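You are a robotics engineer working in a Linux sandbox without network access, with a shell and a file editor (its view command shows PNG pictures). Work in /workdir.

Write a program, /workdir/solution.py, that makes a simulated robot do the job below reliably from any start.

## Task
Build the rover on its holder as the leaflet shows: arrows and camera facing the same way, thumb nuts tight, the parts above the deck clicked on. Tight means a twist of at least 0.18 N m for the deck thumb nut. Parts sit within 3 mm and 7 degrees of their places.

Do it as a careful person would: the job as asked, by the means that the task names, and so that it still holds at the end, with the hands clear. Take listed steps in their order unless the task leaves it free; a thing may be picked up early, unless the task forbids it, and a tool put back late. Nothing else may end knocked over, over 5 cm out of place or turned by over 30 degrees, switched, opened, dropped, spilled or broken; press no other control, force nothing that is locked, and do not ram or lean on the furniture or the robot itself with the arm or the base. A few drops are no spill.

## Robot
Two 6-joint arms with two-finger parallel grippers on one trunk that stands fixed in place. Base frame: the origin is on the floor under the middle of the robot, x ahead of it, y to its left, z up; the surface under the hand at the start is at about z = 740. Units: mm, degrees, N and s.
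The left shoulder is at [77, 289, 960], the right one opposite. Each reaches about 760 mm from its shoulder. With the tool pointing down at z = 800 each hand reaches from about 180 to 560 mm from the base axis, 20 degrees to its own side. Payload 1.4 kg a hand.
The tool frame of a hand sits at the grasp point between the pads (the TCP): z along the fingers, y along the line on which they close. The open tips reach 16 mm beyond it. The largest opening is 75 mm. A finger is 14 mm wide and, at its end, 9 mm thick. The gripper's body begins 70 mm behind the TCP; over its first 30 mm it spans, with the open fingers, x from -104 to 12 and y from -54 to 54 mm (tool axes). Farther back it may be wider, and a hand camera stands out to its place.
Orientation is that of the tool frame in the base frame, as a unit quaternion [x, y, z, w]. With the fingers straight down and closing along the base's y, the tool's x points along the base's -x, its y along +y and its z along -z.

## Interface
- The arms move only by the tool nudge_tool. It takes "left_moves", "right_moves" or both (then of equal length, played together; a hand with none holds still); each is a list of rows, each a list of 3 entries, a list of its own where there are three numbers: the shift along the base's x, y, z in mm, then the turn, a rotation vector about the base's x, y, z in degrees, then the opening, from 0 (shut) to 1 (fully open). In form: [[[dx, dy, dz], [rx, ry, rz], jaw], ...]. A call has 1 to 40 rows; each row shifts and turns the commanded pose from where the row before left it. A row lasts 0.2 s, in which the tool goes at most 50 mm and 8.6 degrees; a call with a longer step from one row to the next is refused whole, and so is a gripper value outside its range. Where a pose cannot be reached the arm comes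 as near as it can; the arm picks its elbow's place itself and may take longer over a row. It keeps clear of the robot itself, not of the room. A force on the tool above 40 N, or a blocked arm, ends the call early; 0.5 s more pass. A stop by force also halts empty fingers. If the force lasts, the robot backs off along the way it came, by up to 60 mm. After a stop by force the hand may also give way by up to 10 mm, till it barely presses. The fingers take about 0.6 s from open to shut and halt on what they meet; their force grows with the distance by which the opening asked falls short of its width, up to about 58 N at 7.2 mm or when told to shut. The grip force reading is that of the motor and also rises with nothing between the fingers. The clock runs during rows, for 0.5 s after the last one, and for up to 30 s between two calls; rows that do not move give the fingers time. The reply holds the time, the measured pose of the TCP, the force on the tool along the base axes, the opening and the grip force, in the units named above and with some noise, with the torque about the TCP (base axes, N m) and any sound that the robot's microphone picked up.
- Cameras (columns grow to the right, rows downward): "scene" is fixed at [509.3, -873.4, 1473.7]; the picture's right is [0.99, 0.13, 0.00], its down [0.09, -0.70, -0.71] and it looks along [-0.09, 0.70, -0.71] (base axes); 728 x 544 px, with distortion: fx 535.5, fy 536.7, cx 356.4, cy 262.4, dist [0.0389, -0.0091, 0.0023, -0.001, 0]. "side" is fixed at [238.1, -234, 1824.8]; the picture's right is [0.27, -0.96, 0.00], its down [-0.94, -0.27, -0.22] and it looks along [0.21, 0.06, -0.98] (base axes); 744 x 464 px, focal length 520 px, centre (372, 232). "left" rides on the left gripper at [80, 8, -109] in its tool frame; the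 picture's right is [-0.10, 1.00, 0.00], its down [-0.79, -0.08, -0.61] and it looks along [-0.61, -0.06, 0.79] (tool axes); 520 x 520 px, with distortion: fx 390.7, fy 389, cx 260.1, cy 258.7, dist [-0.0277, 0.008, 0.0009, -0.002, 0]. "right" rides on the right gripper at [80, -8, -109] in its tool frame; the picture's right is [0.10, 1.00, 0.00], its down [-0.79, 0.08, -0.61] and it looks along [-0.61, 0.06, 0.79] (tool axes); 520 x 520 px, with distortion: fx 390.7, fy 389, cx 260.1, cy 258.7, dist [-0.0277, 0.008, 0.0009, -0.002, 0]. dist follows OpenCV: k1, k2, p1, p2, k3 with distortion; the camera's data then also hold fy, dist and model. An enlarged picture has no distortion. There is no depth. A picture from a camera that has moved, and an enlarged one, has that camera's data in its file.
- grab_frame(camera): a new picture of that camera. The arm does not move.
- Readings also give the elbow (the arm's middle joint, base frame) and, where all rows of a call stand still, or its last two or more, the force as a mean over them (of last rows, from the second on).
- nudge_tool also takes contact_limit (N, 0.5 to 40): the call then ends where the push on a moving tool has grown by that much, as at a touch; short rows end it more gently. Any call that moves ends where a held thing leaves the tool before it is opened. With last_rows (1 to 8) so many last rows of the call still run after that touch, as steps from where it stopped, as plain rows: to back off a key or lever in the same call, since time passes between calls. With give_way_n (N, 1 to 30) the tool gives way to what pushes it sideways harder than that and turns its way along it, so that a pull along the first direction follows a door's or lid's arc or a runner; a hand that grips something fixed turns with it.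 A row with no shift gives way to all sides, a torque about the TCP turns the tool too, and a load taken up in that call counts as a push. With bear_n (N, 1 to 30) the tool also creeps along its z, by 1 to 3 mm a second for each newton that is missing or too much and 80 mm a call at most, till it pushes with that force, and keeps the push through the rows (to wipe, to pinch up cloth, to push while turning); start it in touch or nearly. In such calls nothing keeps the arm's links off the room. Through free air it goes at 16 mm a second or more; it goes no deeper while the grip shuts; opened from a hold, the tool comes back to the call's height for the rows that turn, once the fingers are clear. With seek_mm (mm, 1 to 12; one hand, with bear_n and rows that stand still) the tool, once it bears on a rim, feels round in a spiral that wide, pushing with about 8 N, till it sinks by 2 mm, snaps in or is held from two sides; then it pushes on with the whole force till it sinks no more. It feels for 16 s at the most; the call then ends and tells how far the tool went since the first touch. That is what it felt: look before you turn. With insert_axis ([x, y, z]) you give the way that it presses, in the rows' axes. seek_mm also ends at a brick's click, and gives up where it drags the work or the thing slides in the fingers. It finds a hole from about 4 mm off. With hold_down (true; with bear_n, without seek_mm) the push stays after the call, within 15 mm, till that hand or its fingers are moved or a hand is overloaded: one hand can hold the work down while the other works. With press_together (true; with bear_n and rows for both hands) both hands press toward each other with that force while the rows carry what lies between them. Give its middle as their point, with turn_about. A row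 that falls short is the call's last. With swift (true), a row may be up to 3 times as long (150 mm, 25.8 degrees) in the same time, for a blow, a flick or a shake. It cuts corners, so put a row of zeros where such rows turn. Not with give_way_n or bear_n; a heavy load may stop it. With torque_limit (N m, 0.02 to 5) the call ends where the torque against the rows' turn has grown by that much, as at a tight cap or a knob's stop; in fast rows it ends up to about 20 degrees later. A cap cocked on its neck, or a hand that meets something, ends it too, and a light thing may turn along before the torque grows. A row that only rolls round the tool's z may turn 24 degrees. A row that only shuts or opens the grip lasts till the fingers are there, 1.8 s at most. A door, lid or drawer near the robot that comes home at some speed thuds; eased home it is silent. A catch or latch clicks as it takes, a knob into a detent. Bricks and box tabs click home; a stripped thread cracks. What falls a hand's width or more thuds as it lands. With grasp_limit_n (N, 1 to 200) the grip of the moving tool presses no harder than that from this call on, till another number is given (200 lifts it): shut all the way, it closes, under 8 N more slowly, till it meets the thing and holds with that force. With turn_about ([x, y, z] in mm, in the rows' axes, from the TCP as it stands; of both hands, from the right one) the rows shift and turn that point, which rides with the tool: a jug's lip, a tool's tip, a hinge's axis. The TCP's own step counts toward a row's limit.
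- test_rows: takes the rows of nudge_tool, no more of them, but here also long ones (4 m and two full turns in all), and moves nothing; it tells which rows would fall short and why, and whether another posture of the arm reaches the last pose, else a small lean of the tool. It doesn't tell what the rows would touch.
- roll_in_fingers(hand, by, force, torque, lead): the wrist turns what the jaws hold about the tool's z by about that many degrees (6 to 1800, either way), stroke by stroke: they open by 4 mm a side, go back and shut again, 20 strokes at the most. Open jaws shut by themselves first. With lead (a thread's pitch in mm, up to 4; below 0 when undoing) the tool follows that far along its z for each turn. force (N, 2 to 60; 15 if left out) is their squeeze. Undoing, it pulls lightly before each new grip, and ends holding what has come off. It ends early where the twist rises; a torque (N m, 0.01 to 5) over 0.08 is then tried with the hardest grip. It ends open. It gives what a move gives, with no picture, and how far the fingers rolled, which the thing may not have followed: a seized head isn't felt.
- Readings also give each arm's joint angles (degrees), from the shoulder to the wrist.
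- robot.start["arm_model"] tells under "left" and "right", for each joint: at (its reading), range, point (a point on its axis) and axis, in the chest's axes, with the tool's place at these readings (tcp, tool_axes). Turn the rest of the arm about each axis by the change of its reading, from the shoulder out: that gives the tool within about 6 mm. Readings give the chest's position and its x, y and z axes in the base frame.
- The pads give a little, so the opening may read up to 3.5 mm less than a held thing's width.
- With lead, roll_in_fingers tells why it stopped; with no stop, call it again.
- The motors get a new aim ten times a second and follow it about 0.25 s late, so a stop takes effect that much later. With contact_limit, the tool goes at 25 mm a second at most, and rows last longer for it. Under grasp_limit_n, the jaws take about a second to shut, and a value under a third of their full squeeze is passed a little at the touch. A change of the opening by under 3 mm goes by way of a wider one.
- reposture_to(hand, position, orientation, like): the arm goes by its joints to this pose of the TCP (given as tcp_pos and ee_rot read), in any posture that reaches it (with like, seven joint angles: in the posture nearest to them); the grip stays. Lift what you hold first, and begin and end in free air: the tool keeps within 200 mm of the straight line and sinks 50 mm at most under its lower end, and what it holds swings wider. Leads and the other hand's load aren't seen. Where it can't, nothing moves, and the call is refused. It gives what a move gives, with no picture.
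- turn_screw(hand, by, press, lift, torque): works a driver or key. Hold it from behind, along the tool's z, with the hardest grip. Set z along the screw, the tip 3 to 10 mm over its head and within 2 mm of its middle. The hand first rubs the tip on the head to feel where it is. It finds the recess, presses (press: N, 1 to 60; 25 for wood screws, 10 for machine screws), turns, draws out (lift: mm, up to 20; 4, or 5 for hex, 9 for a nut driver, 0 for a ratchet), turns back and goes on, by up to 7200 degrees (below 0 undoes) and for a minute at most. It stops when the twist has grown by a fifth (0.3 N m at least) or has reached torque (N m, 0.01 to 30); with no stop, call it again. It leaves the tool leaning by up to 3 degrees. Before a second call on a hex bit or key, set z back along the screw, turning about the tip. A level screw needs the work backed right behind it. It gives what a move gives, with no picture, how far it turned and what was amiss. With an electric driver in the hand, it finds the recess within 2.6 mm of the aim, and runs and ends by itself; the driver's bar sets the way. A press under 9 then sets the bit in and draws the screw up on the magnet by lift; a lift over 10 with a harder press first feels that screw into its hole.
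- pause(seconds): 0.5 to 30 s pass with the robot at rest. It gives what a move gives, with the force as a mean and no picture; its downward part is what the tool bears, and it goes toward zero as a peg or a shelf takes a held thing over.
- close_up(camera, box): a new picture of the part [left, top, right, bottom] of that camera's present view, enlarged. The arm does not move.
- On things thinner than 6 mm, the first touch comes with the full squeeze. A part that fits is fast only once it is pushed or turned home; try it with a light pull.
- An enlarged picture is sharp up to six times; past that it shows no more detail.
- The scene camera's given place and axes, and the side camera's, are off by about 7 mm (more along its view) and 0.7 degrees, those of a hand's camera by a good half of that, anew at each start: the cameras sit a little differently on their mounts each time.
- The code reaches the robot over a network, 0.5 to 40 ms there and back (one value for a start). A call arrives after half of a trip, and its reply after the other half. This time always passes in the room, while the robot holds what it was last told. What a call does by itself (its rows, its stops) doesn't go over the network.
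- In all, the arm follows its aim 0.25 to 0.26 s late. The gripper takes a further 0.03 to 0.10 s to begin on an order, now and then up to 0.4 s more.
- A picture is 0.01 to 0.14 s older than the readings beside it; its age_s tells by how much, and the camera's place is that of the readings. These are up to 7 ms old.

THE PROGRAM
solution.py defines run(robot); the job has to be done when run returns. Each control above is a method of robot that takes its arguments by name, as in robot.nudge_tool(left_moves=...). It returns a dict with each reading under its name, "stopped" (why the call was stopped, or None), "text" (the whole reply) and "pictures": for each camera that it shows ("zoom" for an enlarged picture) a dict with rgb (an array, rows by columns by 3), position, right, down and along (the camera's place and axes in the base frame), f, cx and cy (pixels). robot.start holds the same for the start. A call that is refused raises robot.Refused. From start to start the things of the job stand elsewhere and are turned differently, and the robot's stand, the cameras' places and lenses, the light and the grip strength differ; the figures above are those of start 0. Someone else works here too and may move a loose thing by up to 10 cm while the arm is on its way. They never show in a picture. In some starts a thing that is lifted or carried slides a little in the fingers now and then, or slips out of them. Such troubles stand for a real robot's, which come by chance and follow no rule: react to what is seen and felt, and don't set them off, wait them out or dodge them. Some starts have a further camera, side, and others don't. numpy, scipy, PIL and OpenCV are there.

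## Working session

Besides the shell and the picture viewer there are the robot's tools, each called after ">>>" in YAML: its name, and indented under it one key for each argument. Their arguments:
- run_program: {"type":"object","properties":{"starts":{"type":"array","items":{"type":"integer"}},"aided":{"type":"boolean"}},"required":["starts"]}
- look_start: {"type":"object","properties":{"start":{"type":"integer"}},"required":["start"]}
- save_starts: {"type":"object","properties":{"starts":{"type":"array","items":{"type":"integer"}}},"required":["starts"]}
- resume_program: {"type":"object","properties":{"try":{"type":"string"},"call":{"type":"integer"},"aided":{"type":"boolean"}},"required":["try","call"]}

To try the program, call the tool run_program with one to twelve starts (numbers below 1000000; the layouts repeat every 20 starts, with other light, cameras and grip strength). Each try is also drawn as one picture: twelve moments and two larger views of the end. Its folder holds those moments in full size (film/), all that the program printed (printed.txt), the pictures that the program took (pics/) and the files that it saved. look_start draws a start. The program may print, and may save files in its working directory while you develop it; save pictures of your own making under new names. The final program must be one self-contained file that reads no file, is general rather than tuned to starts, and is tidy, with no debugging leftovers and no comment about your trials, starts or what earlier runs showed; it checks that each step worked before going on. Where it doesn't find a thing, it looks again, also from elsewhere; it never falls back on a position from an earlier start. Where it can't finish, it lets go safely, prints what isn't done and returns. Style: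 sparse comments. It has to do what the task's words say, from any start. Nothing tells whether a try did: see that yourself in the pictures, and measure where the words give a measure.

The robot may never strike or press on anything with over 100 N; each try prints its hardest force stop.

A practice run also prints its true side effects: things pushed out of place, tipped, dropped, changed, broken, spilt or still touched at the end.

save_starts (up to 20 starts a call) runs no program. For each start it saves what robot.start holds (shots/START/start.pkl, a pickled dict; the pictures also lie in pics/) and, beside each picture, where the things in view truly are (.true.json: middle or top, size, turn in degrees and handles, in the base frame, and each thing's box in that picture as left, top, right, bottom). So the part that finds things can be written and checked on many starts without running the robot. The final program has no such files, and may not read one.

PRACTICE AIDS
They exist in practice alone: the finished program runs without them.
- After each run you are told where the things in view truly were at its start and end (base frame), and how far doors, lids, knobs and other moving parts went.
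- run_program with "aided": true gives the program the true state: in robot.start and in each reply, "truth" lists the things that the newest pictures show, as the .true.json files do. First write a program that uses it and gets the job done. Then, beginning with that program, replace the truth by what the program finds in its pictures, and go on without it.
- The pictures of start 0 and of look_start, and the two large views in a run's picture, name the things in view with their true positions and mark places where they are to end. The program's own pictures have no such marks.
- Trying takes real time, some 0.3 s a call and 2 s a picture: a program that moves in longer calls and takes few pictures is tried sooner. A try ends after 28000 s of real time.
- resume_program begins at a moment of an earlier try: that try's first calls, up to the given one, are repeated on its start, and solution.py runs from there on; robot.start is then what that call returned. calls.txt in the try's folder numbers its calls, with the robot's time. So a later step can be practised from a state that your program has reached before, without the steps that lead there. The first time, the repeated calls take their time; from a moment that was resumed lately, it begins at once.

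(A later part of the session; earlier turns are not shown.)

```bash
cd /workdir; cat src/10_base.py src/40_arm.py src/45_world.py
```

```text
"""Builds the rover: finds the parts by fitting their shapes to camera pictures, then fits them in the leaflet's order."""
import copy
import functools
import itertools
import re

import cv2
import numpy as np
from scipy.ndimage import distance_transform_edt
from scipy.optimize import least_squares
from scipy.spatial import ConvexHull, cKDTree
from scipy.spatial.transform import Rotation

TABLE = 740.0
UP = np.array([0.0, 0.0, 1.0])
DEG = np.pi / 180


# ---------------------------------------------------------------- poses

def spin(axis, degrees):
    """Rotation matrices about a coordinate axis, for one angle or an array of them."""
    a = np.asarray(degrees, float) * DEG
    i, j = (axis + 1) % 3, (axis + 2) % 3
    R = np.zeros(a.shape + (3, 3))
    R[..., axis, axis] = 1
    R[..., i, i] = R[..., j, j] = np.cos(a)
    R[..., j, i] = np.sin(a)
    R[..., i, j] = -np.sin(a)
    return R


def pose(p=(0, 0, 0), R=np.eye(3)):
    p, R = np.asarray(p, float), np.asarray(R, float)
    T = np.zeros(np.broadcast_shapes(p.shape[:-1], R.shape[:-2]) + (4, 4))
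    T[..., :3, :3], T[..., :3, 3], T[..., 3, 3] = R, p, 1
    return T


def flat(x, y, z, yaw=0.0):
    return pose((x, y, z), spin(2, yaw))


def inv(T):
    R = np.swapaxes(T[..., :3, :3], -1, -2)
    return pose(-(R @ T[..., :3, 3:])[..., 0], R)


def apply(T, X):
    return np.asarray(X, float) @ np.swapaxes(T[..., :3, :3], -1, -2) + (T[:3, 3] if T.ndim == 2 else T[..., None, :3, 3])


def shifted(T, d):
    T = T.copy()
    T[..., :3, 3] += d
    return T


def twist_pose(v):
    """Pose from a shift in mm and a rotation vector in degrees."""
    v = np.asarray(v, float)
    return pose(v[..., :3], Rotation.from_rotvec(v[..., 3:] * DEG).as_matrix())


def pose_twist(T):
    return np.concatenate([T[..., :3, 3], Rotation.from_matrix(T[..., :3, :3]).as_rotvec() / DEG], -1)


def yaw_of(T):
    return np.arctan2(T[1, 0] - T[0, 1], T[0, 0] + T[1, 1]) / DEG


def angle(a, b):
    return np.arccos(np.clip(np.sum(unit(a) * unit(b), -1), -1, 1)) / DEG


def norm(v):
    return np.linalg.norm(v, axis=-1)


def unit(v):
    v = np.asarray(v, float)
    return v / np.maximum(norm(v), 1e-9)[..., None]


def wrap(a, period=360.0):
    return (a + period / 2) % period - period / 2


# ---------------------------------------------------------------- the arms

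LOWER = np.array([-148, -88, 24, -88, 2, -118.0])
UPPER = np.array([173, 118, 175, 88, 178, 118.0])
STIFFNESS = np.array([80, 80, 80, 10, 10, 10]) * DEG
FASTEST = np.array([40, 35, 40, 45, 45, 60.0])
LAG = np.array([0.06, 0.06, 0.06, 0.16, 0.16, 0.16])
ROW = 0.2
SPAN = 75.0
FOCAL = 390.0
NO_LOAD = (0.0, np.zeros(3))
TIP = np.array([44.0, 0.0, 166.25])


def chain(side, q):
    """A point on each joint's axis, the axes, and the tool's pose, for joint angles q."""
    q = np.moveaxis(np.asarray(q, float), -1, 0)
    turn = spin(2, side * q[0])
    base = np.broadcast_to([60.0, -300.0 * side, 960.0], turn.shape[:-1])
    shoulder = base + 20 * turn[..., 0]
    elbow = shoulder + 264 * (turn @ spin(1, q[1]))[..., 2]
    wrist = elbow + turn @ spin(1, q[1] + q[2]) @ np.array([-60.0, 0.0, 245.0])
    pitch = turn @ spin(1, q[1] + q[2] + q[3])
    hand = wrist + 74 * pitch[..., 2]
    R = pitch @ spin(0, side * (q[4] - 90)) @ spin(2, side * q[5])
    axes = [side * turn[..., 2]] + [turn[..., 1]] * 3 + [side * pitch[..., 0], side * R[..., 2]]
    return np.stack([base, shoulder, elbow, wrist, hand, hand], -2), np.stack(axes, -2), pose(hand + R @ TIP, R)


def solve(side, T):
    """Joint angles for the tool's pose; the elbow is left straight where it is out of reach."""
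    R = T[..., :3, :3]
    x, y, z = np.moveaxis(T[..., :3, 3] - R @ TIP - [60.0, -300.0 * side, 960.0], -1, 0)
    turn = np.arctan2(y, x) / DEG
    M = spin(2, -turn) @ R
    pitch = wrap(np.arctan2(M[..., 0, 2], M[..., 2, 2]) / DEG - 140) + 140
    M = spin(1, -pitch) @ M
    swing = np.arctan2(-M[..., 1, 2], M[..., 2, 2]) / DEG
    roll = np.arctan2(-M[..., 0, 1], M[..., 0, 0]) / DEG
    r, z = np.hypot(x, y) - 20 - 74 * np.sin(pitch * DEG), z - 74 * np.cos(pitch * DEG)
    upper, fore = 264.0, np.hypot(60, 245)
    bend = np.arccos(np.clip((r * r + z * z - upper ** 2 - fore ** 2) / (2 * upper * fore), -1, 1))
    lift = (np.arctan2(r, z) - np.arctan2(fore * np.sin(bend), upper + fore * np.cos(bend))) / DEG
    elbow = (bend + np.arctan2(60, 245)) / DEG
    return np.stack([side * turn, lift, elbow, pitch - lift - elbow, 90 + side * swing, side * roll], -1)


def leeway(q):
    """Degrees left to the nearest joint's end."""
    return np.minimum(q - LOWER - [0, 0, 1, 0, 0, 0], UPPER - q).min(-1)


def joint_torques(side, q, force, point):
    """Torques in N m that make up a force at a point of the hand."""
    points, axes, _ = chain(side, q)
    return np.sum(axes * np.cross(np.asarray(point)[..., None, :] - points, force), -1) / 1000


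def own_weight(side, q):
    points, axes, T = chain(side, q)
    middles = [(points[..., 1, :] + points[..., 2, :]) / 2, (points[..., 2, :] + points[..., 3, :]) / 2,
               points[..., 3, :], points[..., 4, :], points[..., 4, :] + 70 * T[..., :3, 2]]
    return sum(np.sum(axes * np.cross(middle[..., None, :] - points, -UP), -1) * (np.arange(6) <= k + 1) * mass / 102
               for k, (middle, mass) in enumerate(zip(middles, (1.4, 1.0, 0.45, 0.35, 0.9))))


def friction(side, q):
    """Degrees by which each joint trails its aim; that grows with the joint's load."""
    return [0.33, 0.45, 0.35, 0.5, 0.63, 0.57] + np.abs(own_weight(side, q)) * [0, 0.085, 0.09, 0.3, 0.3, 0]


def camera_pose(picture):
    U, _, V = np.linalg.svd(np.c_[picture['right'], picture['down'], picture['along']])
    return pose(picture['position'], U @ V)


class Errors:
    """How an arm differs from its readings: its stand, its joints' zeros, their flex and slack, its fingers' place."""
    SPREAD = np.r_[20, 20, 10, 1, 1, 3, 0.01, [1.5] * 2, [3] * 3, 0.001, [0.1] * 2, [0.7] * 2, 0.1, [0.06] * 6, [2] * 3, [0.3] * 3]
    USUAL = np.r_[[0] * 12, 0, 0.1, 0.1, 0.7, 0.3, 0, [-0.1] * 6, [0] * 6]

    def __init__(self, values=USUAL):
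        self.values = values
        self.zero, self.flex, self.slack = values[6:24].reshape(3, 6)
        self.stand, self.tip = twist_pose(values[:6]), twist_pose(values[24:])


class Arm:
    """One arm, driven by its joints, with each aim set ahead by what friction and damping hold back."""

    def __init__(self, robot, name):
        self.robot, self.name, self.side = robot, name, 1 if name == 'right' else -1
        self.home = pose([60, -300 * self.side, 960])
        self.errors, self.drift, self.jaw, self.load, self.sound = Errors(), np.zeros(3), SPAN, NO_LOAD, None
        self.read(robot.start)
        self.aim, self.rows = self.q.copy(), 0
        self.mount = inv(chain(self.side, self.q)[2]) @ camera_pose(robot.start['pictures'][name])
        self.camera, self.wood = self.mount, None

    def read(self, reply):
        p = reply[self.name + '_tcp_pos']
        turned = solve(self.side, pose(p, Rotation.from_quat(reply[self.name + '_ee_rot']).as_matrix()))
        joints = np.delete(reply[self.name + '_joint angles'], 2)
        self.q = solve(self.side, pose(p, chain(self.side, (turned + joints) / 2)[2][:3, :3]))
        self.overstretched = joints[2] < 18
        self.gap, self.stopped, self.text = reply[self.name + '_finger_gap'], reply.get('stopped'), reply.get('text', '')
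        self.torque = np.array(reply[self.name + '_wrist_torque'])
        self.listen(self.text)

    def listen(self, text):
        """A part snaps as it clicks on, and pops as it comes off again."""
        for sound in re.findall('snap|pop', ' '.join(re.findall('heard.*', text))):
            self.sound = sound

    @property
    def clicked(self):
        return self.sound == 'snap'

    def sag(self, q):
        """What must be added to the aims to bear the arm and its load: a weight at a point in the tool's frame."""
        weight, point = self.load
        T = chain(self.side, q)[2]
        torque = joint_torques(self.side, q, weight * UP, T[..., :3, 3] + T[..., :3, :3] @ point)
        return torque / STIFFNESS - 0.02 * own_weight(self.side, q)

    def strain(self):
        return np.clip((self.aim - self.q - self.sag(self.q)) / friction(self.side, self.q), -1, 1)

    def offsets(self, q, strain, errors):
        return errors.zero + errors.flex * own_weight(self.side, q) + errors.slack * strain

    def tool_at(self, q, strain=0.0, errors=None):
        errors = errors or self.errors
        T = chain(self.side, q + self.offsets(q, strain, errors))[2]
        return shifted(self.home, self.drift) @ errors.stand @ inv(self.home) @ T @ errors.tip

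    def rough_joints(self, T):
        back = self.home @ inv(shifted(self.home, self.drift) @ self.errors.stand)
        return solve(self.side, back @ T @ inv(self.errors.tip)) - self.errors.zero

    def joints_for(self, T, strain=0.0):
        q = self.rough_joints(T)
        true = q + self.errors.zero
        return true - self.offsets(true - self.offsets(q, strain, self.errors), strain, self.errors)

    def nearest_joints(self, tools, strain=0.0, margin=(2.5, 9.5, 2.5)):
        """Joint angles for tool poses; where a joint would come too near its end, the tool leans in or out instead."""
        across = unit(np.cross(tools[:, :3, 3] - self.home[:3, 3], UP))
        leans = np.r_[0, np.outer(np.arange(1, 50), [1, -1]).ravel()]
        turns = Rotation.from_rotvec((leans[:, None, None] * DEG * across).reshape(-1, 3)).as_matrix()
        q = self.joints_for(pose(tools[:, :3, 3], turns.reshape(len(leans), -1, 3, 3) @ tools[:, :3, :3]), strain)
        spare = (np.minimum(q - LOWER, UPPER - q)[..., 1:4] - margin).min(-1)
        best = np.argmax(np.minimum(spare, 0) - 0.01 * np.abs(leans)[:, None], 0)
        return np.clip(q[best, np.arange(len(tools))], LOWER + 1, UPPER - 1)

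    @property
    def tool(self):
        return self.tool_at(self.q, self.strain())

    def synchronise(self, q=None):
        """Give the arm an aim outright, so that it is known again; tells whether the arm took it."""
        if q is None:
            self.aim = self.q.copy()
            q = self.q + self.sag(self.q) + self.overstretched * np.array([0, -18, 28, -12, 0, 0])
        q = np.clip(q, LOWER + 0.3, UPPER - 0.3)
        T = chain(self.side, q)[2]
        try:
            self.read(self.robot.reposture_to(hand=self.name, position=T[:3, 3].tolist(), like=np.insert(q, 2, 0).tolist(),
                                              orientation=Rotation.from_matrix(T[:3, :3]).as_quat().tolist()))
        except self.robot.Refused:
            say('refused reposture')
            return False
        self.aim, self.rows = q, 0
        return True

    def refresh(self, rows=100):
        """The sum of many rows drifts, and a stop of either arm resets both: give the aim outright now and then."""
        if self.rows >= rows:
            self.synchronise(self.aim)

    def send(self, aims, **options):
        """Play joint aims, one for each row, split where a row would be too long; tells whether all were played."""
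        path = [self.aim]
        for aim in np.clip(aims, LOWER + 0.3, UPPER - 0.3):
            step = pose_twist(inv(chain(self.side, path[-1])[2]) @ chain(self.side, aim)[2])
            path += list(np.linspace(path[-1], aim, 2 + int(max(norm(step[:3]) / 47, norm(step[3:]) / 8.2)))[1:])
        T = chain(self.side, path)[2]
        shifts = np.diff(T[:, :3, 3], axis=0)
        turns = Rotation.from_matrix(T[1:, :3, :3] @ T[:-1, :3, :3].transpose(0, 2, 1)).as_rotvec() / DEG
        rows = [[s, t, self.jaw / SPAN] for s, t in zip(shifts.tolist(), turns.tolist())]
        for first in range(0, len(rows), 40):
            self.read(self.robot.nudge_tool(**{self.name + '_moves': rows[first:first + 40]}, **options))
            self.aim = path[min(first + 40, len(rows))]
            self.rows += len(rows[first:first + 40])
            if self.stopped or self.overstretched or 'short by' in self.text:
                stopped = self.stopped or 'out of reach'
                self.synchronise()
                self.stopped = stopped
                return False
        return True

    def follow(self, path, hold=2, extra=0.0, **options):
        """Run through joint angles, one for each row; extra are torques to be added."""
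        path = np.vstack([self.q, path])
        steps = np.diff(path, axis=0)
        ways = np.sign(steps) * (np.abs(path - self.q).max(0) > 0.1)
        for k in range(1, len(ways)):
            ways[k] = np.where(np.abs(steps[k]) < 0.01, ways[k - 1], ways[k])
        lead = friction(self.side, path[1:])
        if np.abs(path - self.q).max() < 3:
            lead = np.clip((self.aim - self.q - self.sag(self.q)) * ways, lead, 1.4 * lead)
        aims = path[1:] + self.sag(path[1:]) + lead * ways + extra / STIFFNESS
        aims[:-1] += (steps[1:] + steps[:-1]) / 2 * LAG / ROW
        return self.send(np.vstack([aims] + [aims[-1]] * hold), **options)

    def paced(self, route, speed):
        """One set of joint angles for each row along a route, easing in and out; speed is in mm a second."""
        route = np.vstack([np.linspace(a, b, 9)[:-1] for a, b in zip([self.q, *route], route)] + [route[-1]])
        T = chain(self.side, route)[2]
        steps = pose_twist(inv(T[:-1]) @ T[1:])
        seconds = np.r_[0, np.cumsum(np.max([norm(steps[:, :3]) / speed, norm(steps[:, 3:]) / min(38, speed / 2.5),
                                             np.max(np.abs(np.diff(route, axis=0)) / FASTEST, 1)], 0))]
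        rise, fall = 1 + speed // 90, min(speed / 16, 4)
        k = np.arange(int(seconds[-1] / ROW + (rise + fall) / 2) + 1) + 0.5
        rate = np.minimum(np.minimum((k + 0.3) / rise, k[::-1] / fall), 1)
        at = np.cumsum(rate) / rate.sum() * seconds[-1]
        return np.stack([np.interp(at, seconds, joint) for joint in route.T], 1)

    def go(self, route, speed=180.0, hold=2, **options):
        return self.follow(self.paced(np.atleast_2d(route), speed), hold, **options)

    def glide(self, targets, speed=70.0, hold=2, point=None):
        """Move the tool along straight lines through the poses; for a point's sake, the wrist does the finest turn."""
        tools = [self.tool]
        for T in targets:
            start, twist = tools[-1], pose_twist(inv(tools[-1]) @ T)
            tools += list(start @ twist_pose(np.linspace(0, 1, 2 + int(norm(twist[:3]) / 12))[1:, None] * twist))
        q = self.joints_for(np.array(tools), self.strain())
        steps = np.diff(q, axis=0)
        strain = np.where(np.abs(steps) > 0.1, np.sign(steps), self.strain())
        q = self.nearest_joints(np.array(tools[1:]), strain, 1.5)
        if point is not None and np.abs(q[:, 0] - self.q[0]).max() < 0.3:
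            points, axes, _ = chain(self.side, q[-1])
            J = np.vstack([np.cross(axes, point - points).T * DEG, axes.T]) * np.c_[[3, 3, 3, 1, 1, 3]]
            q += np.outer(self.q[0] - q[:, 0], np.r_[1, np.linalg.lstsq(J[:, 1:], -J[:, 0], rcond=None)[0]])
        return self.go(np.clip(q, LOWER, UPPER), speed, hold)

    def held_off(self, T):
        """Tells whether something kept the tool from a pose; a stretched arm misses by too much to tell."""
        return bool(self.stopped) or self.q[2] > 48 and norm(self.tool[:3, 3] - T[:3, 3]) > 7.5

    def pushing(self, force, point, q):
        """The aims that make a force at a point of the hand, with the joints at q."""
        ways = np.sign(self.joints_for(shifted(self.tool, 3 * unit(force))) - self.joints_for(self.tool))
        return q + self.sag(q) + friction(self.side, q) * ways + joint_torques(self.side, q, force, point) / STIFFNESS

    def push(self, force, point, q=None, rows=4, hold=2):
        aim = self.pushing(force, point, self.q if q is None else q)
        return self.send(np.vstack([np.linspace(self.aim, aim, rows + 1)[1:]] + [aim] * hold))

    def rub(self, tools, point, force, grip=0.4):
        """Slide through the poses, one for each row, pressing a point of the hand down."""
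        q = self.nearest_joints(tools, self.strain(), 1.5)
        along = unit(np.gradient(tools[:, :3, 3], axis=0))
        return self.follow(q, 1, joint_torques(self.side, q, force * (grip * along - UP)[:, None], point))

    def relax(self):
        return self.send(np.linspace(self.aim, self.q + self.sag(self.q), 3)[1:])

    def set_jaw(self, *widths):
        for width in widths:
            self.jaw = float(np.clip(width, 0, SPAN))
            self.send([self.aim])

    def snap(self, point=None, radius=None):
        """A picture, enlarged round a point if one is given, taken once the arm is still."""
        box = [0, 0, 520, 520]
        if point is not None:
            x, y, z = apply(inv(self.tool @ self.camera), point)
            half = np.clip(FOCAL * radius / max(z, 1), 44, 260)
            middle = np.clip(np.array([x, y]) * FOCAL / max(z, 1) + 260, half, 520 - half)
            box = np.r_[middle - half, middle + half].round().astype(int).tolist()
        for _ in range(3):
            reply = self.robot.close_up(camera=self.name, box=box)
            self.listen(reply['text'])
            picture = reply['pictures']['zoom']
            if norm(picture['position'] - (chain(self.side, self.q)[2] @ self.mount)[:3, 3]) < 2.8:
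                break
            say('moving', picture['position'] - (chain(self.side, self.q)[2] @ self.mount)[:3, 3])
            self.read(self.robot.pause(seconds=0.5))
        return picture

    def vantages(self, point, distance, slants=(10, 25, 40), rolls=(-40, 0, 40), rise=10):
        """Joint angles from which the camera sees a point just beyond the fingertips."""
        way, slant, roll = (g.ravel() for g in np.meshgrid(np.arange(0, 360, 20.0), slants, rolls))
        sight = spin(2, way) @ spin(1, -slant) @ np.array([[0, 1, 0], [1, 0, 0], [0, 0, -1.0]]) @ spin(2, roll)
        q = self.joints_for(pose(point - distance * sight[..., 2], sight @ spin(0, -rise)) @ inv(self.camera))
        return q[leeway(q) > 3]

    def calibrate(self, sightings):
        """Fit the errors to sightings: (q, strain, a thing's pose from the camera, its true pose)."""
        q, strain, seen, true = (np.array(column) for column in zip(*sightings))

        def misfit(values):
            off = pose_twist(inv(true) @ self.tool_at(q, strain, Errors(values)) @ self.camera @ seen)
            return np.r_[(off / [0.5, 0.5, 0.6, 0.25, 0.25, 0.15]).ravel(), (values - Errors.USUAL) / Errors.SPREAD]

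        result = least_squares(misfit, self.errors.values, x_scale=Errors.SPREAD, loss='soft_l1', f_scale=2.0, max_nfev=12)
        self.errors = Errors(result.x)
        return result.fun[:6 * len(q)].reshape(-1, 6)


# ---------------------------------------------------------------- the world

CHEST = np.array([[x, y, z] for x, z in ((184, 795), (184, 815), (182, 836), (172, 854), (130, 858), (90, 858), (50, 858))
                  for y in range(-450, 451, 12)], float)


class Thing:
    def __init__(self, kind, T):
        self.kind, self.shape, self.T = kind, kind.shape, T
        self.loose = kind in PINCHES
        self.failures, self.misses = [], 0

    def fail(self, tool):
        """Note a pose of the tool at which taking it failed."""
        self.failures.append(tool)
        self.misses += 1

    @property
    def middle(self):
        return apply(self.T, self.shape.centre)


class World:
    """The things found so far, the points on the furniture, and a map of the table."""

    def __init__(self):
        self.things, self.furniture, self.doubts = [], CHEST, []
        self.fixtures = np.zeros(GRID.shape[:2], bool)
        self.open_table = np.zeros(GRID.shape[:2])

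    def add(self, kind, fit):
        self.things.append(Thing(kind, fit.T))
        return self.things[-1]

    def changed(self, without, extra):
        """A copy with some things taken away and others added."""
        world = copy.copy(self)
        world.things = [t for t in self.things if t not in without] + extra
        return world

    def near(self, point, reach, without=()):
        return [t for t in self.things if t not in without and norm(t.middle - point) < reach + t.shape.radius]

    def bodies(self, point=np.zeros(3), reach=np.inf, without=()):
        return [(t.shape, t.T) for t in self.near(point, reach, without)]

    def points(self, point, reach, spacing, without=()):
        X = np.vstack([self.furniture] + [apply(T, shape.cloud(spacing)) for shape, T in self.bodies(point, reach, without)])
        return X[norm(X - point) < reach]

    def chart(self, views):
        """Take the table's extent and the large things on it from the views; those rise toward their far side."""
        table = Map(views, self.bodies())
        self.fixtures = table.fixtures()
        points = [CHEST] + [ring(76, TABLE + z, t.T[:2, 3], 90) for t in self.things if t.kind is CHASSIS for z in (3, 10)]
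        for patch in regions(self.fixtures, 2000):
            xy = GRID[::4, ::4][patch[::4, ::4]]
            tops = np.minimum(70 + 1.73 * (norm(xy) - norm(xy).min()), 260)
            rim = ~(cv2.erode(patch.astype(np.uint8), disc(14)) > 0)[::4, ::4][patch[::4, ::4]]
            points += [np.c_[xy, TABLE + tops], np.c_[xy, TABLE + tops / 2][rim], np.c_[xy, TABLE + 8 + 0 * tops][rim]]
        self.furniture = np.vstack(points)
        aloof = np.all([norm(GRID - t.T[:2, 3]) > 175 for t in self.things if t.kind in (CHASSIS, DECK)], 0)
        self.open_table = CELL * distance_transform_edt(table.table & ~self.fixtures & ~(table.gaps() & aloof))

    def find_plate(self, views, kind):
        height = CHASSIS_TOP if kind is CHASSIS else TABLE + PLATE
        for place in Map(views, self.bodies(), height).plates(kind.colour):
            for view in best_views(views, np.r_[place, height], 90)[:2]:
                fit = search(view, kind, place, 25, self.bodies())
                if fit.found > 0.4 and fit.match > 0.75:
                    return self.add(kind, fit)
        return None

    def find_rest(self, views):
        """The wooden bar: its line comes from its edges, its place along that from its colour."""
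        table = Map(views, self.bodies(), TABLE + 16)
        strips = cv2.morphologyEx(np.uint8(table.share['beech'] > 0.3), cv2.MORPH_CLOSE, disc(9))
        for strip in regions(strips * (self.open_table > 20), 1500)[:1]:
            place = GRID[strip].mean(0)
            fits = [search(view, REST, place, 35, self.bodies()) for view in best_views(views, np.r_[place, TABLE], 70)[:3]]
            if fits:
                poses = max(fits, key=lambda fit: fit.found * fit.seen).T @ pose(np.outer(np.arange(-90, 91, 3), X_AXIS))
                top = [[x, y, 20] for x in range(-114, 115, 3) for y in (-10, 0, 10)]
                beech = on_map(np.where(table.count > 0, table.share['beech'] - 0.25 * table.share['wood'], 0), apply(poses, top))
                self.things.append(Thing(REST, poses[np.argmax(beech.sum(1))]))

    def parts(self):
        return [(t.shape, t.T) for t in self.things if t.kind is not REST]

    def loose(self, kind):
        return [t for t in self.things if t.kind is kind and t.loose]

    def refit(self, view, thing, span):
        """Correct a thing's pose if the view shows it within span mm of where it was; gives the Fit."""
        others = self.bodies(thing.middle, 110, [thing])
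        fit = settle(view, thing.kind, slide(view, thing.shape, [grounded(thing.kind, thing.T)], span, others)[0], others)
        if thing.kind in (CAMERA, DECK) and thing.loose:
            fit = right_way_round(view, thing.kind, fit, others)
        say('refit', thing.kind.name, pose_twist(inv(thing.T) @ fit.T), fit.found, fit.match, fit.seen, view=view, item=(thing.shape, fit.T))
        if confirming(fit):
            thing.T = fit.T
        return fit

    def review(self, view, things, fallen=()):
        """Correct the things that the view shows, add new ones, and forget those whose place is bare or taken by another."""
        unsure = {}
        for thing in things:
            if view.inside(view.project(thing.middle), 10) and not confirming(self.refit(view, thing, 10)) and thing.loose:
                fit = Fit(view, thing.shape, thing.T, self.bodies(thing.middle, 110, [thing]))
                if fit.seen > 0.6 and thing.kind is not DECK or fit.seen > 0.3 and fit.wooden > 0.8:
                    unsure[thing] = fit
        self.things = [t for t in self.things if t not in unsure]
        self.notice([view], fallen)
        for thing, fit in unsure.items():
            if fit.wooden < 0.7 and not any(norm(t.middle - thing.middle) < 22 for t in self.things):
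                self.things.append(thing)
            else:
                say('gone', thing.kind.name, thing.middle)

    def notice(self, views, fallen=()):
        """Add the parts that the views show in unexplained places; what stays unexplained becomes a doubt."""
        doubts = []
        for _ in range(2):
            earlier, doubts = doubts, []
            table = Map(views, self.parts(), TABLE + 12)
            for spot in table.spots(self.open_table > 12):
                if any(norm(spot[0] - other[0]) < 3 for other in earlier) or not self.identify(views, *spot, fallen):
                    doubts.append(spot)
        self.doubts = [spot for spot in self.doubts if not on_map(table.count, spot[0])] + doubts

    def notice_aloft(self, view, kind, plate):
        """Add a part of this kind that has fallen on a plate of the rover."""
        top = plate.T[2, 3]
        others = [(t.shape, t.T) for t in self.things if t.middle[2] > top and t is not plate]
        share = Map([view], others, top + 10).share[kind.colour]
        for patch in regions((share > 0.5) & (norm(GRID - plate.T[:2, 3]) < 125), 70)[:4]:
            fits = [search(view, kind, GRID[patch].mean(0), 12 + kind.shape.radius / 2, others, True, top + lift) for lift in (2, 22)]
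            fit = max(fits, key=lambda f: f.score)
            say('aloft', kind.name, fit.T[:3, 3], fit.T[2, :3], fit.found, fit.match, fit.seen, view=view, item=(kind.shape, fit.T))
            middle = apply(fit.T, kind.shape.centre)
            clear = convincing(fit) and fit.found > (0.8 if kind is NUT else 0.66) and angle(view.T[:3, 3] - middle, UP) < 45
            if clear and norm(middle[:2] - plate.T[:2, 3]) < 125 and not self.occupied(middle, [plate]):
                return self.add(kind, fit)
        return None

    def occupied(self, point, without=()):
        return any(t.shape.gap(apply(inv(t.T), [point]))[0] < 3 for t in self.near(point, 5, without) if t.kind is not REST)

    def identify(self, views, place, area, colours, fallen):
        point = np.r_[place, TABLE + 12]
        near = self.bodies(point, 110, [t for t in self.things if t.kind is REST])
        if self.occupied(point):
            return False
        kinds = [kind for kind in KIT if colours[kind.colour] + colours['red'] * (kind is BUTTON) > 0.12
                 and area > 0.15 * kind.shape.radius ** 2]
        for view in best_views(views, point, 30, near)[:1] if kinds else ():
            fits = {kind: search(view, kind, place, 12 + np.sqrt(area) / 2, near, kind in fallen) for kind in kinds}
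            kind = max(fits, key=lambda k: gain(fits[k]))
            unlikely = kind is NUT and abs(fits[kind].T[2, 2]) < 0.7 and fits[kind].found < 0.8
            if convincing(fits[kind]) and not unlikely and not self.occupied(apply(fits[kind].T, kind.shape.centre)):
                say('noticed', kind.name, fits[kind].T[:3, 3], fits[kind].T[2, :3], fits[kind].found, fits[kind].match, view=view, item=(kind.shape, fits[kind].T))
                return self.add(kind, fits[kind])
        return False
```

```bash
cd /workdir; cat src/50_plan.py
```

```text
# ---------------------------------------------------------------- planning

STEEPEST = 64.0
HOVER = 38.0
SUPPLE = 44.0
EASY = 3.5
EYE = np.array([80.0, 0, -109, 1])


@functools.lru_cache(maxsize=None)
def field(shape):
    return Field(shape, *((1.0, 16) if shape is FINGER else (3.0, 45) if shape.radius > 80 else (1.5, 24)))


def in_frames(T, X):
    return (X.astype(np.float32) - T[:, None, :3, 3].astype(np.float32)) @ T[:, :3, :3].astype(np.float32)


def hand_room(T, gaps, fine, coarse):
    """How far the hand at the poses T is from the table and from points; its body counts as nearer than it is."""
    lowest = [(T[:, 2, None, :3] * shape.points).sum(-1) + T[:, 2, 3:] - TABLE for shape in (FINGER, BODY)]
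    fingers = np.minimum(lowest[0], lowest[0] - 2 * T[:, 2, 1:2] * FINGER.points[:, 1]).min(1) - np.abs(T[:, 2, 1]) * gaps / 2
    X = in_frames(T, fine)
    X[..., 1] = np.abs(X[..., 1]) - np.reshape(gaps, (-1, 1)) / 2
    fingers = np.minimum(fingers, field(FINGER)(X).min(1, initial=15))
    body = np.minimum(lowest[1].min(1) + 3, field(BODY)(in_frames(T, coarse)).min(1, initial=42))
    return np.minimum(fingers, body / 2 - 2)


def link_room(arm, q, points):
    """The same for the wrist and the forearm."""
    joints = chain(arm.side, q)[0][:, 2:5]
    X = np.concatenate([np.linspace(joints[:, 0], joints[:, 1], 6, axis=1), joints[:, 2:]], 1)
    distance = np.minimum(cKDTree(points).query(X, distance_upper_bound=120)[0], X[..., 2] - TABLE)
    return (distance.min(1) - 50) / 2


class Grasps:
    """Tool poses in a kind's frame: one row for each of its twins, one column for each sort of grasp."""

    def __init__(self, kind, poses, widths, costs):
        self.poses, self.widths, self.costs = kind.twins[:, None] @ np.array(poses), np.array(widths), np.array(costs)


@functools.lru_cache(maxsize=None)
def grasps_of(kind):
    poses, widths, costs = [], [], []
    for point, axis, width, cost in PINCHES[kind]:
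        start = np.c_[np.roll(axis, -1), axis, np.roll(axis, 1)]
        for flip in (0, 180) if kind.period in (180, 360) else (0,):
            for depth, extra, first in ((9, 0, 0), (12.5, 0.35, 0), (15.5, 1.6, 3.75)) + ((17, 1.5, 0), (20, 1.7, 2.5)) * (kind is BUTTON):
                for R in start @ spin(1, np.arange(first, 360, 7.5)) @ spin(2, flip):
                    poses.append(pose(point - depth * R[:, 2], R))
                    widths.append(width)
                    costs.append(cost + extra)
    poses, widths, own = np.array(poses), np.array(widths), kind.shape.cloud(4)
    X = in_frames(poses, own)
    body = field(BODY)(X).min(1)
    X[..., 1] = np.abs(X[..., 1]) - widths[:, None] / 2
    room = np.where(X[..., 1] > 1, field(FINGER)(X), 20).min(1)
    keep = (room > 2.5) & (body > 8)
    return Grasps(kind, poses[keep], widths[keep], (costs + 0.8 * ramp(-room, -8, -2.5) ** 2)[keep])


def effort(arm, tools, rise=HOVER, steepest=STEEPEST, ease=45.0, care=0.6, least_bend=0):
    """The cost of tool poses by their slant, a stretched elbow and the joints' ends; infinite out of reach."""
    slant = np.arccos(np.clip(-tools[..., 2, 2], -1, 1)) / DEG
    cost = np.full(slant.shape, np.inf)
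    able = slant < steepest
    low, high = (arm.rough_joints(shifted(tools[able], lift * UP)) for lift in (0, rise))
    spare, bend = np.minimum(leeway(low), leeway(high)), np.minimum(low[:, 2], high[:, 2])
    strain = ramp(-spare, -12, 0) ** 2 + 1.5 * ramp(-bend, -64, -27) ** 2 + 2.5 * ramp(-low[:, 2], -42, -28) ** 2
    blind = tools[able][:, 0] @ [56, 0, -76, 1] < 185
    cost[able] = np.where((spare > 1.5) & (bend > least_bend), (slant[able] / ease) ** 2 + care * strain + blind, np.inf)
    return cost


def blindness(world, thing, T, tools):
    """The cost of tool poses from which the camera sees a thing on the table hidden, or too flatly to tell its distance."""
    middle, eyes = apply(T, thing.shape.centre), (tools.reshape(-1, 4, 4) @ EYE)[:, :3]
    X, normals, _ = thing.shape.skin(thing.shape.radius / 5)
    X = apply(T, X[normals @ T[2, :3] > 0.5])
    X, over = X[::1 + len(X) // 7], np.nonzero(eyes[:, 2] > TABLE)[0]
    hidden = np.zeros((len(X), len(eyes)), bool)
    for shape, place in world.bodies(middle, 110, [thing]):
        local = apply(inv(place), eyes[over])
        hidden[:, over] |= [shape.hides(point, local, 2.0) for point in apply(inv(place), X + 2.5 * UP)]
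    return (4 * ramp(hidden.mean(0), 0.3, 1) + 0.6 * ramp(angle(eyes - middle, UP), 66, 84)).reshape(tools.shape[:-2])


def standoff(world, tool, way, gap):
    """The pose to look from before going in by a way; farther back where the hand would be close to something."""
    points = world.points(tool[:3, 3], 400, 7)
    shifts = np.array([k * way + lift * UP for k, lift in ((1, 20), (1.7, 6), (1, 45), (2.4, 6), (1.8, 45), (3.2, 6))])
    path = pose(tool[:3, 3] + np.linspace(way, shifts, 4)[1:], tool[:3, :3])
    rooms = hand_room(path.reshape(-1, 4, 4), gap, points, points).reshape(3, -1)
    return path[-1, np.argmax(np.minimum(rooms[-1], 11) + 3 * np.minimum(rooms.min(0), 3) - 0.2 * np.arange(len(shifts)))]


def turned_from(tool, tools):
    """From 0 for tools that point as this one does, to 1 from about 25 degrees on."""
    return ramp(3 - np.sum(tool[:3, :3] * tools[..., :3, :3], (-2, -1)), 0, 0.2)


def resembles(tool, tools):
    return (norm(tools[..., :3, 3] - tool[:3, 3]) < 12) & (turned_from(tool, tools) < 0.75)


class Site:
    """A thing at a pose where it is to be taken or left, and the room that the hand has there."""

    def __init__(self, world, thing, T, way_out=(HOVER * UP,), favoured=None, grasps=None, turning=False, **limits):
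        self.thing, self.T, self.way_out = thing, T, np.array(way_out)
        self.favoured, self.turning, self.limits = favoured, turning, limits
        self.grasps = grasps or grasps_of(thing.kind)
        self.least = 0.3 if grasps else 1.5
        self.tools, middle = T @ self.grasps.poses, apply(T, thing.shape.centre)
        self.fine, self.coarse = world.points(middle, 125, 5, [thing]), world.points(middle, 420, 12, [thing])
        self.with_own = np.vstack([self.fine, apply(T, thing.shape.cloud(5))])
        self.blind = 0 if grasps or clearance(thing.kind, T) > 22 else blindness(world, thing, T, self.tools)
        self.efforts, self.rated = {}, {}

    def effort(self, arm):
        if arm not in self.efforts:
            cost = effort(arm, self.tools, self.way_out[-1, 2], **self.limits) + self.blind
            if self.turning:
                ahead = np.cumprod([np.roll(cost < np.inf, k, 0) for k in range(17)], 0).sum(0)
                cost += np.where(ahead > 3, 1.6 * ramp(-ahead, -17, -3) ** 2, np.inf)
            cost += sum(0.7 * resembles(tool, self.tools) for tool in self.thing.failures)
            if self.favoured is not None:
                cost += 0.4 * turned_from(self.favoured, self.tools)
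            self.efforts[arm] = cost
        return self.efforts[arm]

    def rate(self, arm, sort):
        """The cheapest use of one sort of grasp here: cost, twin, opening, and the way by which the empty hand comes."""
        if (arm, sort) not in self.rated:
            base, best = self.effort(arm)[:, sort], (np.inf, 0, 0, None)
            for twin in np.argsort(base):
                if base[twin] >= best[0] - 0.05:
                    break
                room, opening, way = self.room(arm, self.tools[twin, sort], self.grasps.widths[sort])
                cost = base[twin] + 1.5 * ramp(-room, -8, 0) ** 2
                if room > self.least and cost < best[0]:
                    best = (cost, twin, opening, way)
            self.rated[arm, sort] = best
        return self.rated[arm, sort]

    def room(self, arm, tool, width):
        shut = hand_room(tool[None], width, self.fine, self.coarse)[0]
        best = (-np.inf, 0, None)
        if shut < self.least:
            return best
        path = np.vstack([np.linspace(a, b, 4)[1:] for a, b in zip([np.zeros(3), *self.way_out], self.way_out)])
        shut = min(shut, hand_room(pose(tool[:3, 3] + path, tool[:3, :3]), width, self.fine, self.coarse).min(),
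                   link_room(arm, arm.rough_joints(tool[None]), np.vstack([CHEST[:1], self.coarse]))[0])
        for spare, way in itertools.product((17, 9), (HOVER * UP, -HOVER * tool[:3, 2])):
            opening = min(width + spare, SPAN)
            tools = pose(tool[:3, 3] + np.linspace(0, 1, 5)[:, None] * way, tool[:3, :3])
            room = min(shut, hand_room(tools, opening, self.with_own, self.coarse).min())
            if room > best[0] + 0.5 and leeway(arm.rough_joints(tools[-1])) > 0.5:
                best = (room, opening, way)
            if best[0] >= min(shut, 6.5):
                break
        return best


class Move:
    """One way to take a thing from one site and leave it at another with the same grasp."""

    def __init__(self, arm, sort, start, end):
        self.arm, self.thing, self.start, self.end = arm, start.thing, start, end
        self.cost, twin, self.opening, self.way_in = start.rate(arm, sort)
        self.grasp, self.width = start.grasps.poses[twin, sort], start.grasps.widths[sort]
        if self.cost < np.inf:
            self.cost += start.grasps.costs[sort] + self.end_at(end, sort, self.grasp)

    def end_at(self, site, sort, grasp):
        """Leave the thing at this site, if the hand has room there; gives the cost."""
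        cost, twin, release, way_back = site.rate(self.arm, sort)
        if cost < np.inf:
            self.end, self.goal, self.release, self.way_back = site, site.tools[twin, sort] @ inv(grasp), release, way_back
        return cost


def best_move(arms, start, end, limit=np.inf):
    """The cheapest Move between two sites that costs less than the limit, if there is one."""
    base = np.array([start.effort(arm).min(0) + end.effort(arm).min(0) + start.grasps.costs for arm in arms])
    best = None
    for k, sort in zip(*np.unravel_index(np.argsort(base, None), base.shape)):
        if base[k, sort] >= limit - 0.05:
            break
        move = Move(arms[k], sort, start, end)
        if move.cost < limit:
            best, limit = move, move.cost
    return best


def taking_cost(world, arms, thing):
    """The least cost of taking a thing with room to spare; up to EASY is no trouble."""
    site = Site(world, thing, thing.T, way_out(world, thing))
    site.least = 4.5
    return min(min(usable(site, arm, site.effort(arm).min(0) + site.grasps.costs, 3).values(), default=99) for arm in arms)


def way_out(world, thing):
    """Shifts that take a thing off the table: straight up, else out from under what is over it first."""
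    X = apply(inv(thing.T), world.points(thing.middle, thing.shape.radius + 100, 4, [thing]))
    back = thing.T[:3, :3].T

    def room(path):
        return field(thing.shape)(X - (path @ back.T)[:, None]).min(initial=20)

    least, rise = min(room(np.zeros((1, 3))), 3) - 0.1, np.linspace(4, HOVER, 9)[:, None] * UP
    if room(rise) >= least:
        return [HOVER * UP]
    for length in (10, 20, 32, 46, 62):
        ends = spin(2, np.arange(0, 360, 15))[:, :, 0] * length + 1.5 * UP
        rooms = [room(end + rise) * (room(np.linspace(0.3, 1, 5)[:, None] * end) >= least - 1.5) for end in ends]
        if max(rooms) > 5:
            return [ends[np.argmax(rooms)], ends[np.argmax(rooms)] + HOVER * UP]
    return [HOVER * UP]


def free_places(world, thing, rover):
    """Places on the open table where a thing can be put down, clear of the others and of the rover."""
    xy = GRID[::8, ::8].reshape(-1, 2)
    radius = norm((thing.shape.points - thing.shape.centre)[:, :2] if thing.T[2, 2] > 0.9 else
                  thing.shape.points - thing.shape.centre).max()
    others = np.vstack([apply(T, shape.cloud(12))[:, :2] for shape, T in world.bodies(without=[thing])] +
                       [[spot[0]] for spot in world.doubts])
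    room = np.minimum(np.minimum(cKDTree(others).query(xy)[0], norm(xy - rover[:2, 3]) - 128), on_map(world.open_table, xy))
    keep = (room > radius + 12) & (norm(xy[:, None] - SHOULDERS).min(1) < 560)
    return xy[keep], 0.5 * ramp(radius - room[keep], -45, -12) + 1.5 * ramp(-xy[keep, 0], -330, -230)


@functools.lru_cache(maxsize=None)
def slant_costs(kind, *down):
    """For each sort of grasp, the cost of its slant where the thing rests that way down on the bare table."""
    grasps, nothing = grasps_of(kind), np.zeros((0, 3))
    tools = kind.resting(np.array(down)) @ grasps.poses
    room = np.array([hand_room(row, np.minimum(grasps.widths + 9, SPAN), nothing, nothing) for row in tools])
    slants = angle(tools[..., :3, 2], -UP)
    return np.where((room > 1.5) & (slants < STEEPEST), (slants / 45) ** 2, np.inf).min(0)


def staged_move(world, arms, thing, start, seat, rover):
    """A Move to a place on the table from which the thing can go to its seat, or else one that brings it nearer to that."""
    kind, grasps, present = thing.kind, start.grasps, thing.kind.posture(thing.T)
    places, crowding = free_places(world, thing, rover)
    direct = crowding + (norm(places - thing.middle[:2]) + norm(places - rover[:2, 3])) / 1500
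    middling = crowding + np.abs(norm(places[:, None] - SHOULDERS) - 380).sum(1) / 500
    handy = present == 0 and norm(thing.middle[:2] - SHOULDERS).max() < 520
    stages = [(0, kind.downs[0], True)] + [(k, kind.downs[k], False) for k in range(present + (not handy))]
    for posture, down, onward in stages + [(0, -UP, False)] * (kind is DRIVE and present == 0):
        errand = direct if onward else middling
        order = np.argsort(errand)[:90 + 110 * (posture > 0)]
        yaws = np.arange(0, 360 if posture else kind.period or 1, 20)
        poses = pose(np.c_[places[order], 0 * order])[:, None] @ np.array([kind.resting(down, yaw=yaw) for yaw in yaws])
        base = grasps.costs + slant_costs(kind, *down)
        firsts = {arm: usable(start, arm, start.effort(arm).min(0) + base, 10) for arm in arms}
        if onward:
            nexts = {arm: usable(seat, arm, seat.effort(arm).min(0) + base, 6) for arm in arms}
        elif posture:
            base = grasps.costs + np.min([slant_costs(kind, *easier) for easier in kind.downs[:posture]], 0)
            sorts = np.argsort(base + slant_costs(kind, *down))[:6]
            nexts = {arm: {sort: base[sort] for sort in sorts} for arm in arms}
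        cost = errand[order, None] + cheapest(firsts, poses, grasps) + (cheapest(nexts, poses, grasps) if onward or posture else 0)
        best, limit = None, np.inf
        for tried in range(50):
            i, j = np.unravel_index(np.argmin(cost), cost.shape)
            if cost[i, j] >= limit - 0.15 or best and tried > 13:
                break
            cost[norm(places[order] - places[order[i]]) < 40] += 0.1
            cost[:, j] += 0.05
            cost[i, j] = np.inf
            site = Site(world, thing, poses[i, j])
            move = best_move(arms, start, site)
            total = errand[order[i]] + (move.cost if move else np.inf)
            if move and onward:
                total += getattr(best_move(arms, site, seat), 'cost', np.inf)
            elif move and posture:
                total += min(own + site.rate(arm, sort)[0] for arm in arms for sort, own in nexts[arm].items())
            if total < limit:
                best, limit = move, total
        if best:
            best.cost = limit + (0 if onward else 3)
            return best
    return None


def resting_site(world, arm, thing, rover, grasps):
    """A near place on the table where a thing can be left with the grasp that the hand has, upright if that can be."""
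    kind = thing.kind
    places, crowding = free_places(world, thing, rover)
    errand = crowding + norm(places - thing.middle[:2]) / 400
    order = np.argsort(errand)[:40]
    for down in kind.downs:
        poses = np.array([kind.resting(down, 0, 0, yaw) for yaw in range(0, 360, 20)])
        poses = pose(np.c_[places[order], 0 * order])[:, None] @ poses
        cost = errand[order, None] + cheapest({arm: {0: 0}}, poses, grasps)
        for i, j in list(zip(*np.unravel_index(np.argsort(cost, None), cost.shape)))[:25]:
            site = cost[i, j] < np.inf and Site(world, thing, poses[i, j], grasps=grasps)
            if site and site.rate(arm, 0)[0] < np.inf:
                return site
    return None


def usable(site, arm, base, count):
    """Some cheap sorts of grasp that work at a site, with their costs there."""
    found = {}
    for sort in np.argsort(base):
        if base[sort] == np.inf or len(found) == count:
            break
        if site.rate(arm, sort)[0] < np.inf:
            found[sort] = site.rate(arm, sort)[0] + site.grasps.costs[sort]
    return found


def cheapest(choices, poses, grasps):
    """For each pose of a thing, the least cost of reaching it with any of the arms' chosen sorts of grasp."""
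    cost = np.full(poses.shape[:-2], np.inf)
    for arm, sorts in choices.items():
        for sort, own in sorts.items():
            cost = np.minimum(cost, own + effort(arm, poses[..., None, :, :] @ grasps.poses[:, sort]).min(-1))
    return cost


def fingertip_poses(thing, others):
    """Tool poses that set the shut fingertips on top of a thing, where they touch it, and a cost for a poor place."""
    X, normals, _ = thing.shape.skin(2.5)
    X = X[(normals @ thing.T[2, :3] > 0.75) & ~thing.shape.hides(apply(inv(thing.T), thing.middle + 500 * UP), X)]
    X = apply(thing.T, X)
    support = (norm((X[:, None] - X) * [1, 1, 2]) < 6).sum(1)
    beside = np.where(others[:, 2] > X[:, 2:], norm(X[:, None, :2] - others[:, :2]), 20).min(1, initial=20)
    costs = (1.5 * (norm(X[:, :2] - thing.middle[:2]) / thing.shape.radius) ** 2 + 1.5 * ramp(-support, -15, -3) +
             3 * ramp(-beside, -10, -3))
    order = np.argsort(costs)
    order = order[np.sort(np.unique(np.floor(X[order] / (thing.shape.radius / 4.5)), axis=0, return_index=True)[1])[:24]]
    way, slant, roll = (g.ravel() for g in np.meshgrid(range(0, 360, 20), (12, 28, 42, 53, 61), range(0, 360, 30)))
    R = spin(2, way) @ spin(1, 180 - slant) @ spin(2, roll)
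    corners = square(7, 9, 16) @ R.transpose(0, 2, 1)
    weights = np.exp(-corners[..., 2:])
    lowest = (corners * weights).sum(1) / weights.sum(1)
    return pose(X[order, None] - lowest, R).reshape(-1, 4, 4), np.repeat(X[order], len(R), 0), np.repeat(costs[order], len(R))


def drag_shifts(world, arms, thing, rover):
    """Shifts along which a thing can slide, with a cost for ending far from the arms or close to other things."""
    X = apply(inv(thing.T), world.points(thing.middle, thing.shape.radius + 110, 5, [thing]))
    shifts = np.vstack([spin(2, np.arange(0, 360, 15))[:, :, 0] * length for length in (25, 50, 80)])
    path = np.linspace(0, 1, 7)[:, None, None] * shifts @ thing.T[:3, :3]
    gaps = field(thing.shape)(X - path[:, :, None])
    room, meeting = gaps.min(-1, initial=22), np.diff((gaps < 1).sum(-1), axis=0).max(0) > 2
    ends = thing.middle + shifts
    inland = np.minimum(on_map(world.open_table, ends) - thing.shape.radius - 10, on_map(world.open_table, ends - shifts / 2) - 15)
    free = (room.min(0) >= np.minimum(room[0], 5) - 1.6) & (inland > 0) & ~meeting
    reaches = norm(ends[:, None, :2] - SHOULDERS)
    costs = (2 * ramp(-room[-1], -22, 0) + 2 * ramp(-norm(ends[:, :2] - rover[:2, 3]), -200, -100) +
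             np.maximum(reaches.min(1) - 470, 0) / 30 + reaches.max(1) / 200 + 2 * ramp(-ends[:, 0], -330, -230))
    for k in [k for k in np.argsort(costs) if free[k]][:8]:
        moved = Thing(thing.kind, shifted(thing.T, shifts[k]))
        costs[k] -= 1.5 * (taking_cost(world.changed([thing], [moved]), arms, moved) < EASY)
    return shifts[free], costs[free]


def drag_path(arm, tool, shifts, shares):
    """The tool's poses at some shares of each shift; a hand that is stretched out rises as it comes in."""
    tip = apply(tool, [0, 0, 16])
    outward = unit((tip - arm.home[:3, 3]) * [1, 1, 0])
    leans = np.clip(-0.25 * shifts @ outward, 0, max(65 - angle(tool[:3, 2], outward), 0))
    turns = Rotation.from_rotvec(np.outer(np.outer(shares, leans), np.cross(UP, outward)) * DEG).as_matrix()
    return pose(tip + np.multiply.outer(shares, shifts), turns.reshape(len(shares), -1, 3, 3)) @ shifted(tool, -tip)


def best_drag(world, arms, thing, rover, favoured=None):
    """How to draw a thing into the open with the fingertips: the arm, the tool's pose, its way in, and the shift."""
    fine, coarse = world.points(thing.middle, 190, 5, [thing]), world.points(thing.middle, 460, 12, [thing])
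    near = np.vstack([fine[norm(fine - thing.middle) < 110], apply(thing.T, thing.shape.cloud(4))])
    shifts, outcomes = drag_shifts(world, arms, thing, rover)
    tools, spots, pressing = fingertip_poses(thing, fine)
    tipping = 1.5 * ramp((spots - thing.middle) @ unit(shifts).T, -4, 3) * (thing.shape.radius < 30)
    pressing = pressing + sum(0.7 * resembles(tool, tools) for tool in thing.failures) + blindness(world, thing, thing.T, tools)
    if favoured is not None:
        pressing = pressing + 0.6 * turned_from(favoured, tools)
    best, limit = None, np.inf
    for arm in arms if len(shifts) else ():
        costs = pressing + effort(arm, tools, 22, ease=60)
        hopes = costs + (tipping + outcomes).min(1)
        order = np.argsort(hopes)[:min(np.isfinite(costs).sum(), 6000)]
        tried = 0
        for some in np.array_split(order, 1 + len(order) // 150) if len(order) else ():
            if hopes[some[0]] >= limit or tried > 24:
                break
            rooms = hand_room(shifted(tools[some], 4.5 * UP), 0, near, coarse)
            for k, room in list(zip(some[rooms > 2.5], rooms[rooms > 2.5]))[::3][:6]:
                tried += 1
                tool, ways = tools[k], np.array([24 * UP, -24 * tools[k, :3, 2] + 6 * UP])
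                way = max(ways, key=lambda w: hand_room(pose(tool[:3, 3] + np.outer([0.5, 1], w), tool[:3, :3]), 0, near, coarse).min())
                path = drag_path(arm, tool, shifts, [0.15, 0.4, 0.7, 1])
                rooms = hand_room(shifted(path, 2 * UP).reshape(-1, 4, 4), 0, fine, coarse).reshape(4, -1).min(0)
                able = (rooms > 2) & (leeway(arm.rough_joints(path)).min(0) > 1)
                total = np.where(able, costs[k] + tipping[k] + outcomes + 1.5 * ramp(-rooms, -8, 0) ** 2, np.inf)
                if total.min() < limit and link_room(arm, arm.rough_joints(tool[None]), np.vstack([CHEST[:1], coarse]))[0] > 2:
                    best, limit = (arm, tool, way, shifts[np.argmin(total)]), total.min()
    return best


def route(world, arm, q, held=None, hold=None):
    """Joint angles that lead to q, as low as leaves room for the hand and what it holds."""
    points = world.points(np.array([400, 0, 800]), 1000, 12, [held])
    between = arm.tool_at(np.linspace(arm.q, q, 3 + int(np.abs(q - arm.q).max() / 6)))
    ends = between[[0, -1], :3, 3]
    best = (-np.inf, None)
    for height in np.arange(ends[:, 2].min(), 1130, 20):
        up, down = (np.arange(12, height - z, 24)[:, None] * UP for z in ends[:, 2])
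        across = shifted(between, np.maximum(height - between[:, 2, 3:], 0) * UP)
        tools = [shifted(between[0], d) for d in up] + list(across[1:-1]) + [shifted(between[-1], d) for d in down[::-1]]
        way = np.vstack([arm.nearest_joints(np.array(tools)), q])
        path = np.vstack([arm.q, way])
        steps = 1 + (norm(np.diff(arm.tool_at(path)[:, :3, 3], axis=0)) // 16).astype(int)
        path = np.vstack([np.linspace(a, b, n + 1)[:-1] for a, b, n in zip(path, path[1:], steps)] + [q])
        tools = arm.tool_at(path)
        near = points[cKDTree(tools[:, :3, 3]).query(points, distance_upper_bound=420)[0] < 420]
        near = np.vstack([CHEST[:1], near])
        room = np.minimum(hand_room(tools, max(arm.gap, arm.jaw), near, near), link_room(arm, path, near))
        if held:
            T = tools @ hold
            lowest = apply(T, held.shape.points)[..., 2].min(1) - TABLE
            room = np.minimum(room, np.minimum(field(held.shape)(in_frames(T, near)).min(1), lowest) * 0.7)
        away = norm(tools[:, None, :3, 3] - ends) + np.abs(path[:, None] - path[[0, -1]]).max(-1)
        wanted = np.minimum(13, (room[[0, -1]] - 2.5 + 0.1 * away).min(1))
        margin = (room - wanted).min()
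        if margin > best[0] + 0.5:
            best = (margin, way)
        if margin >= 0:
            return way
    return best[1]
```

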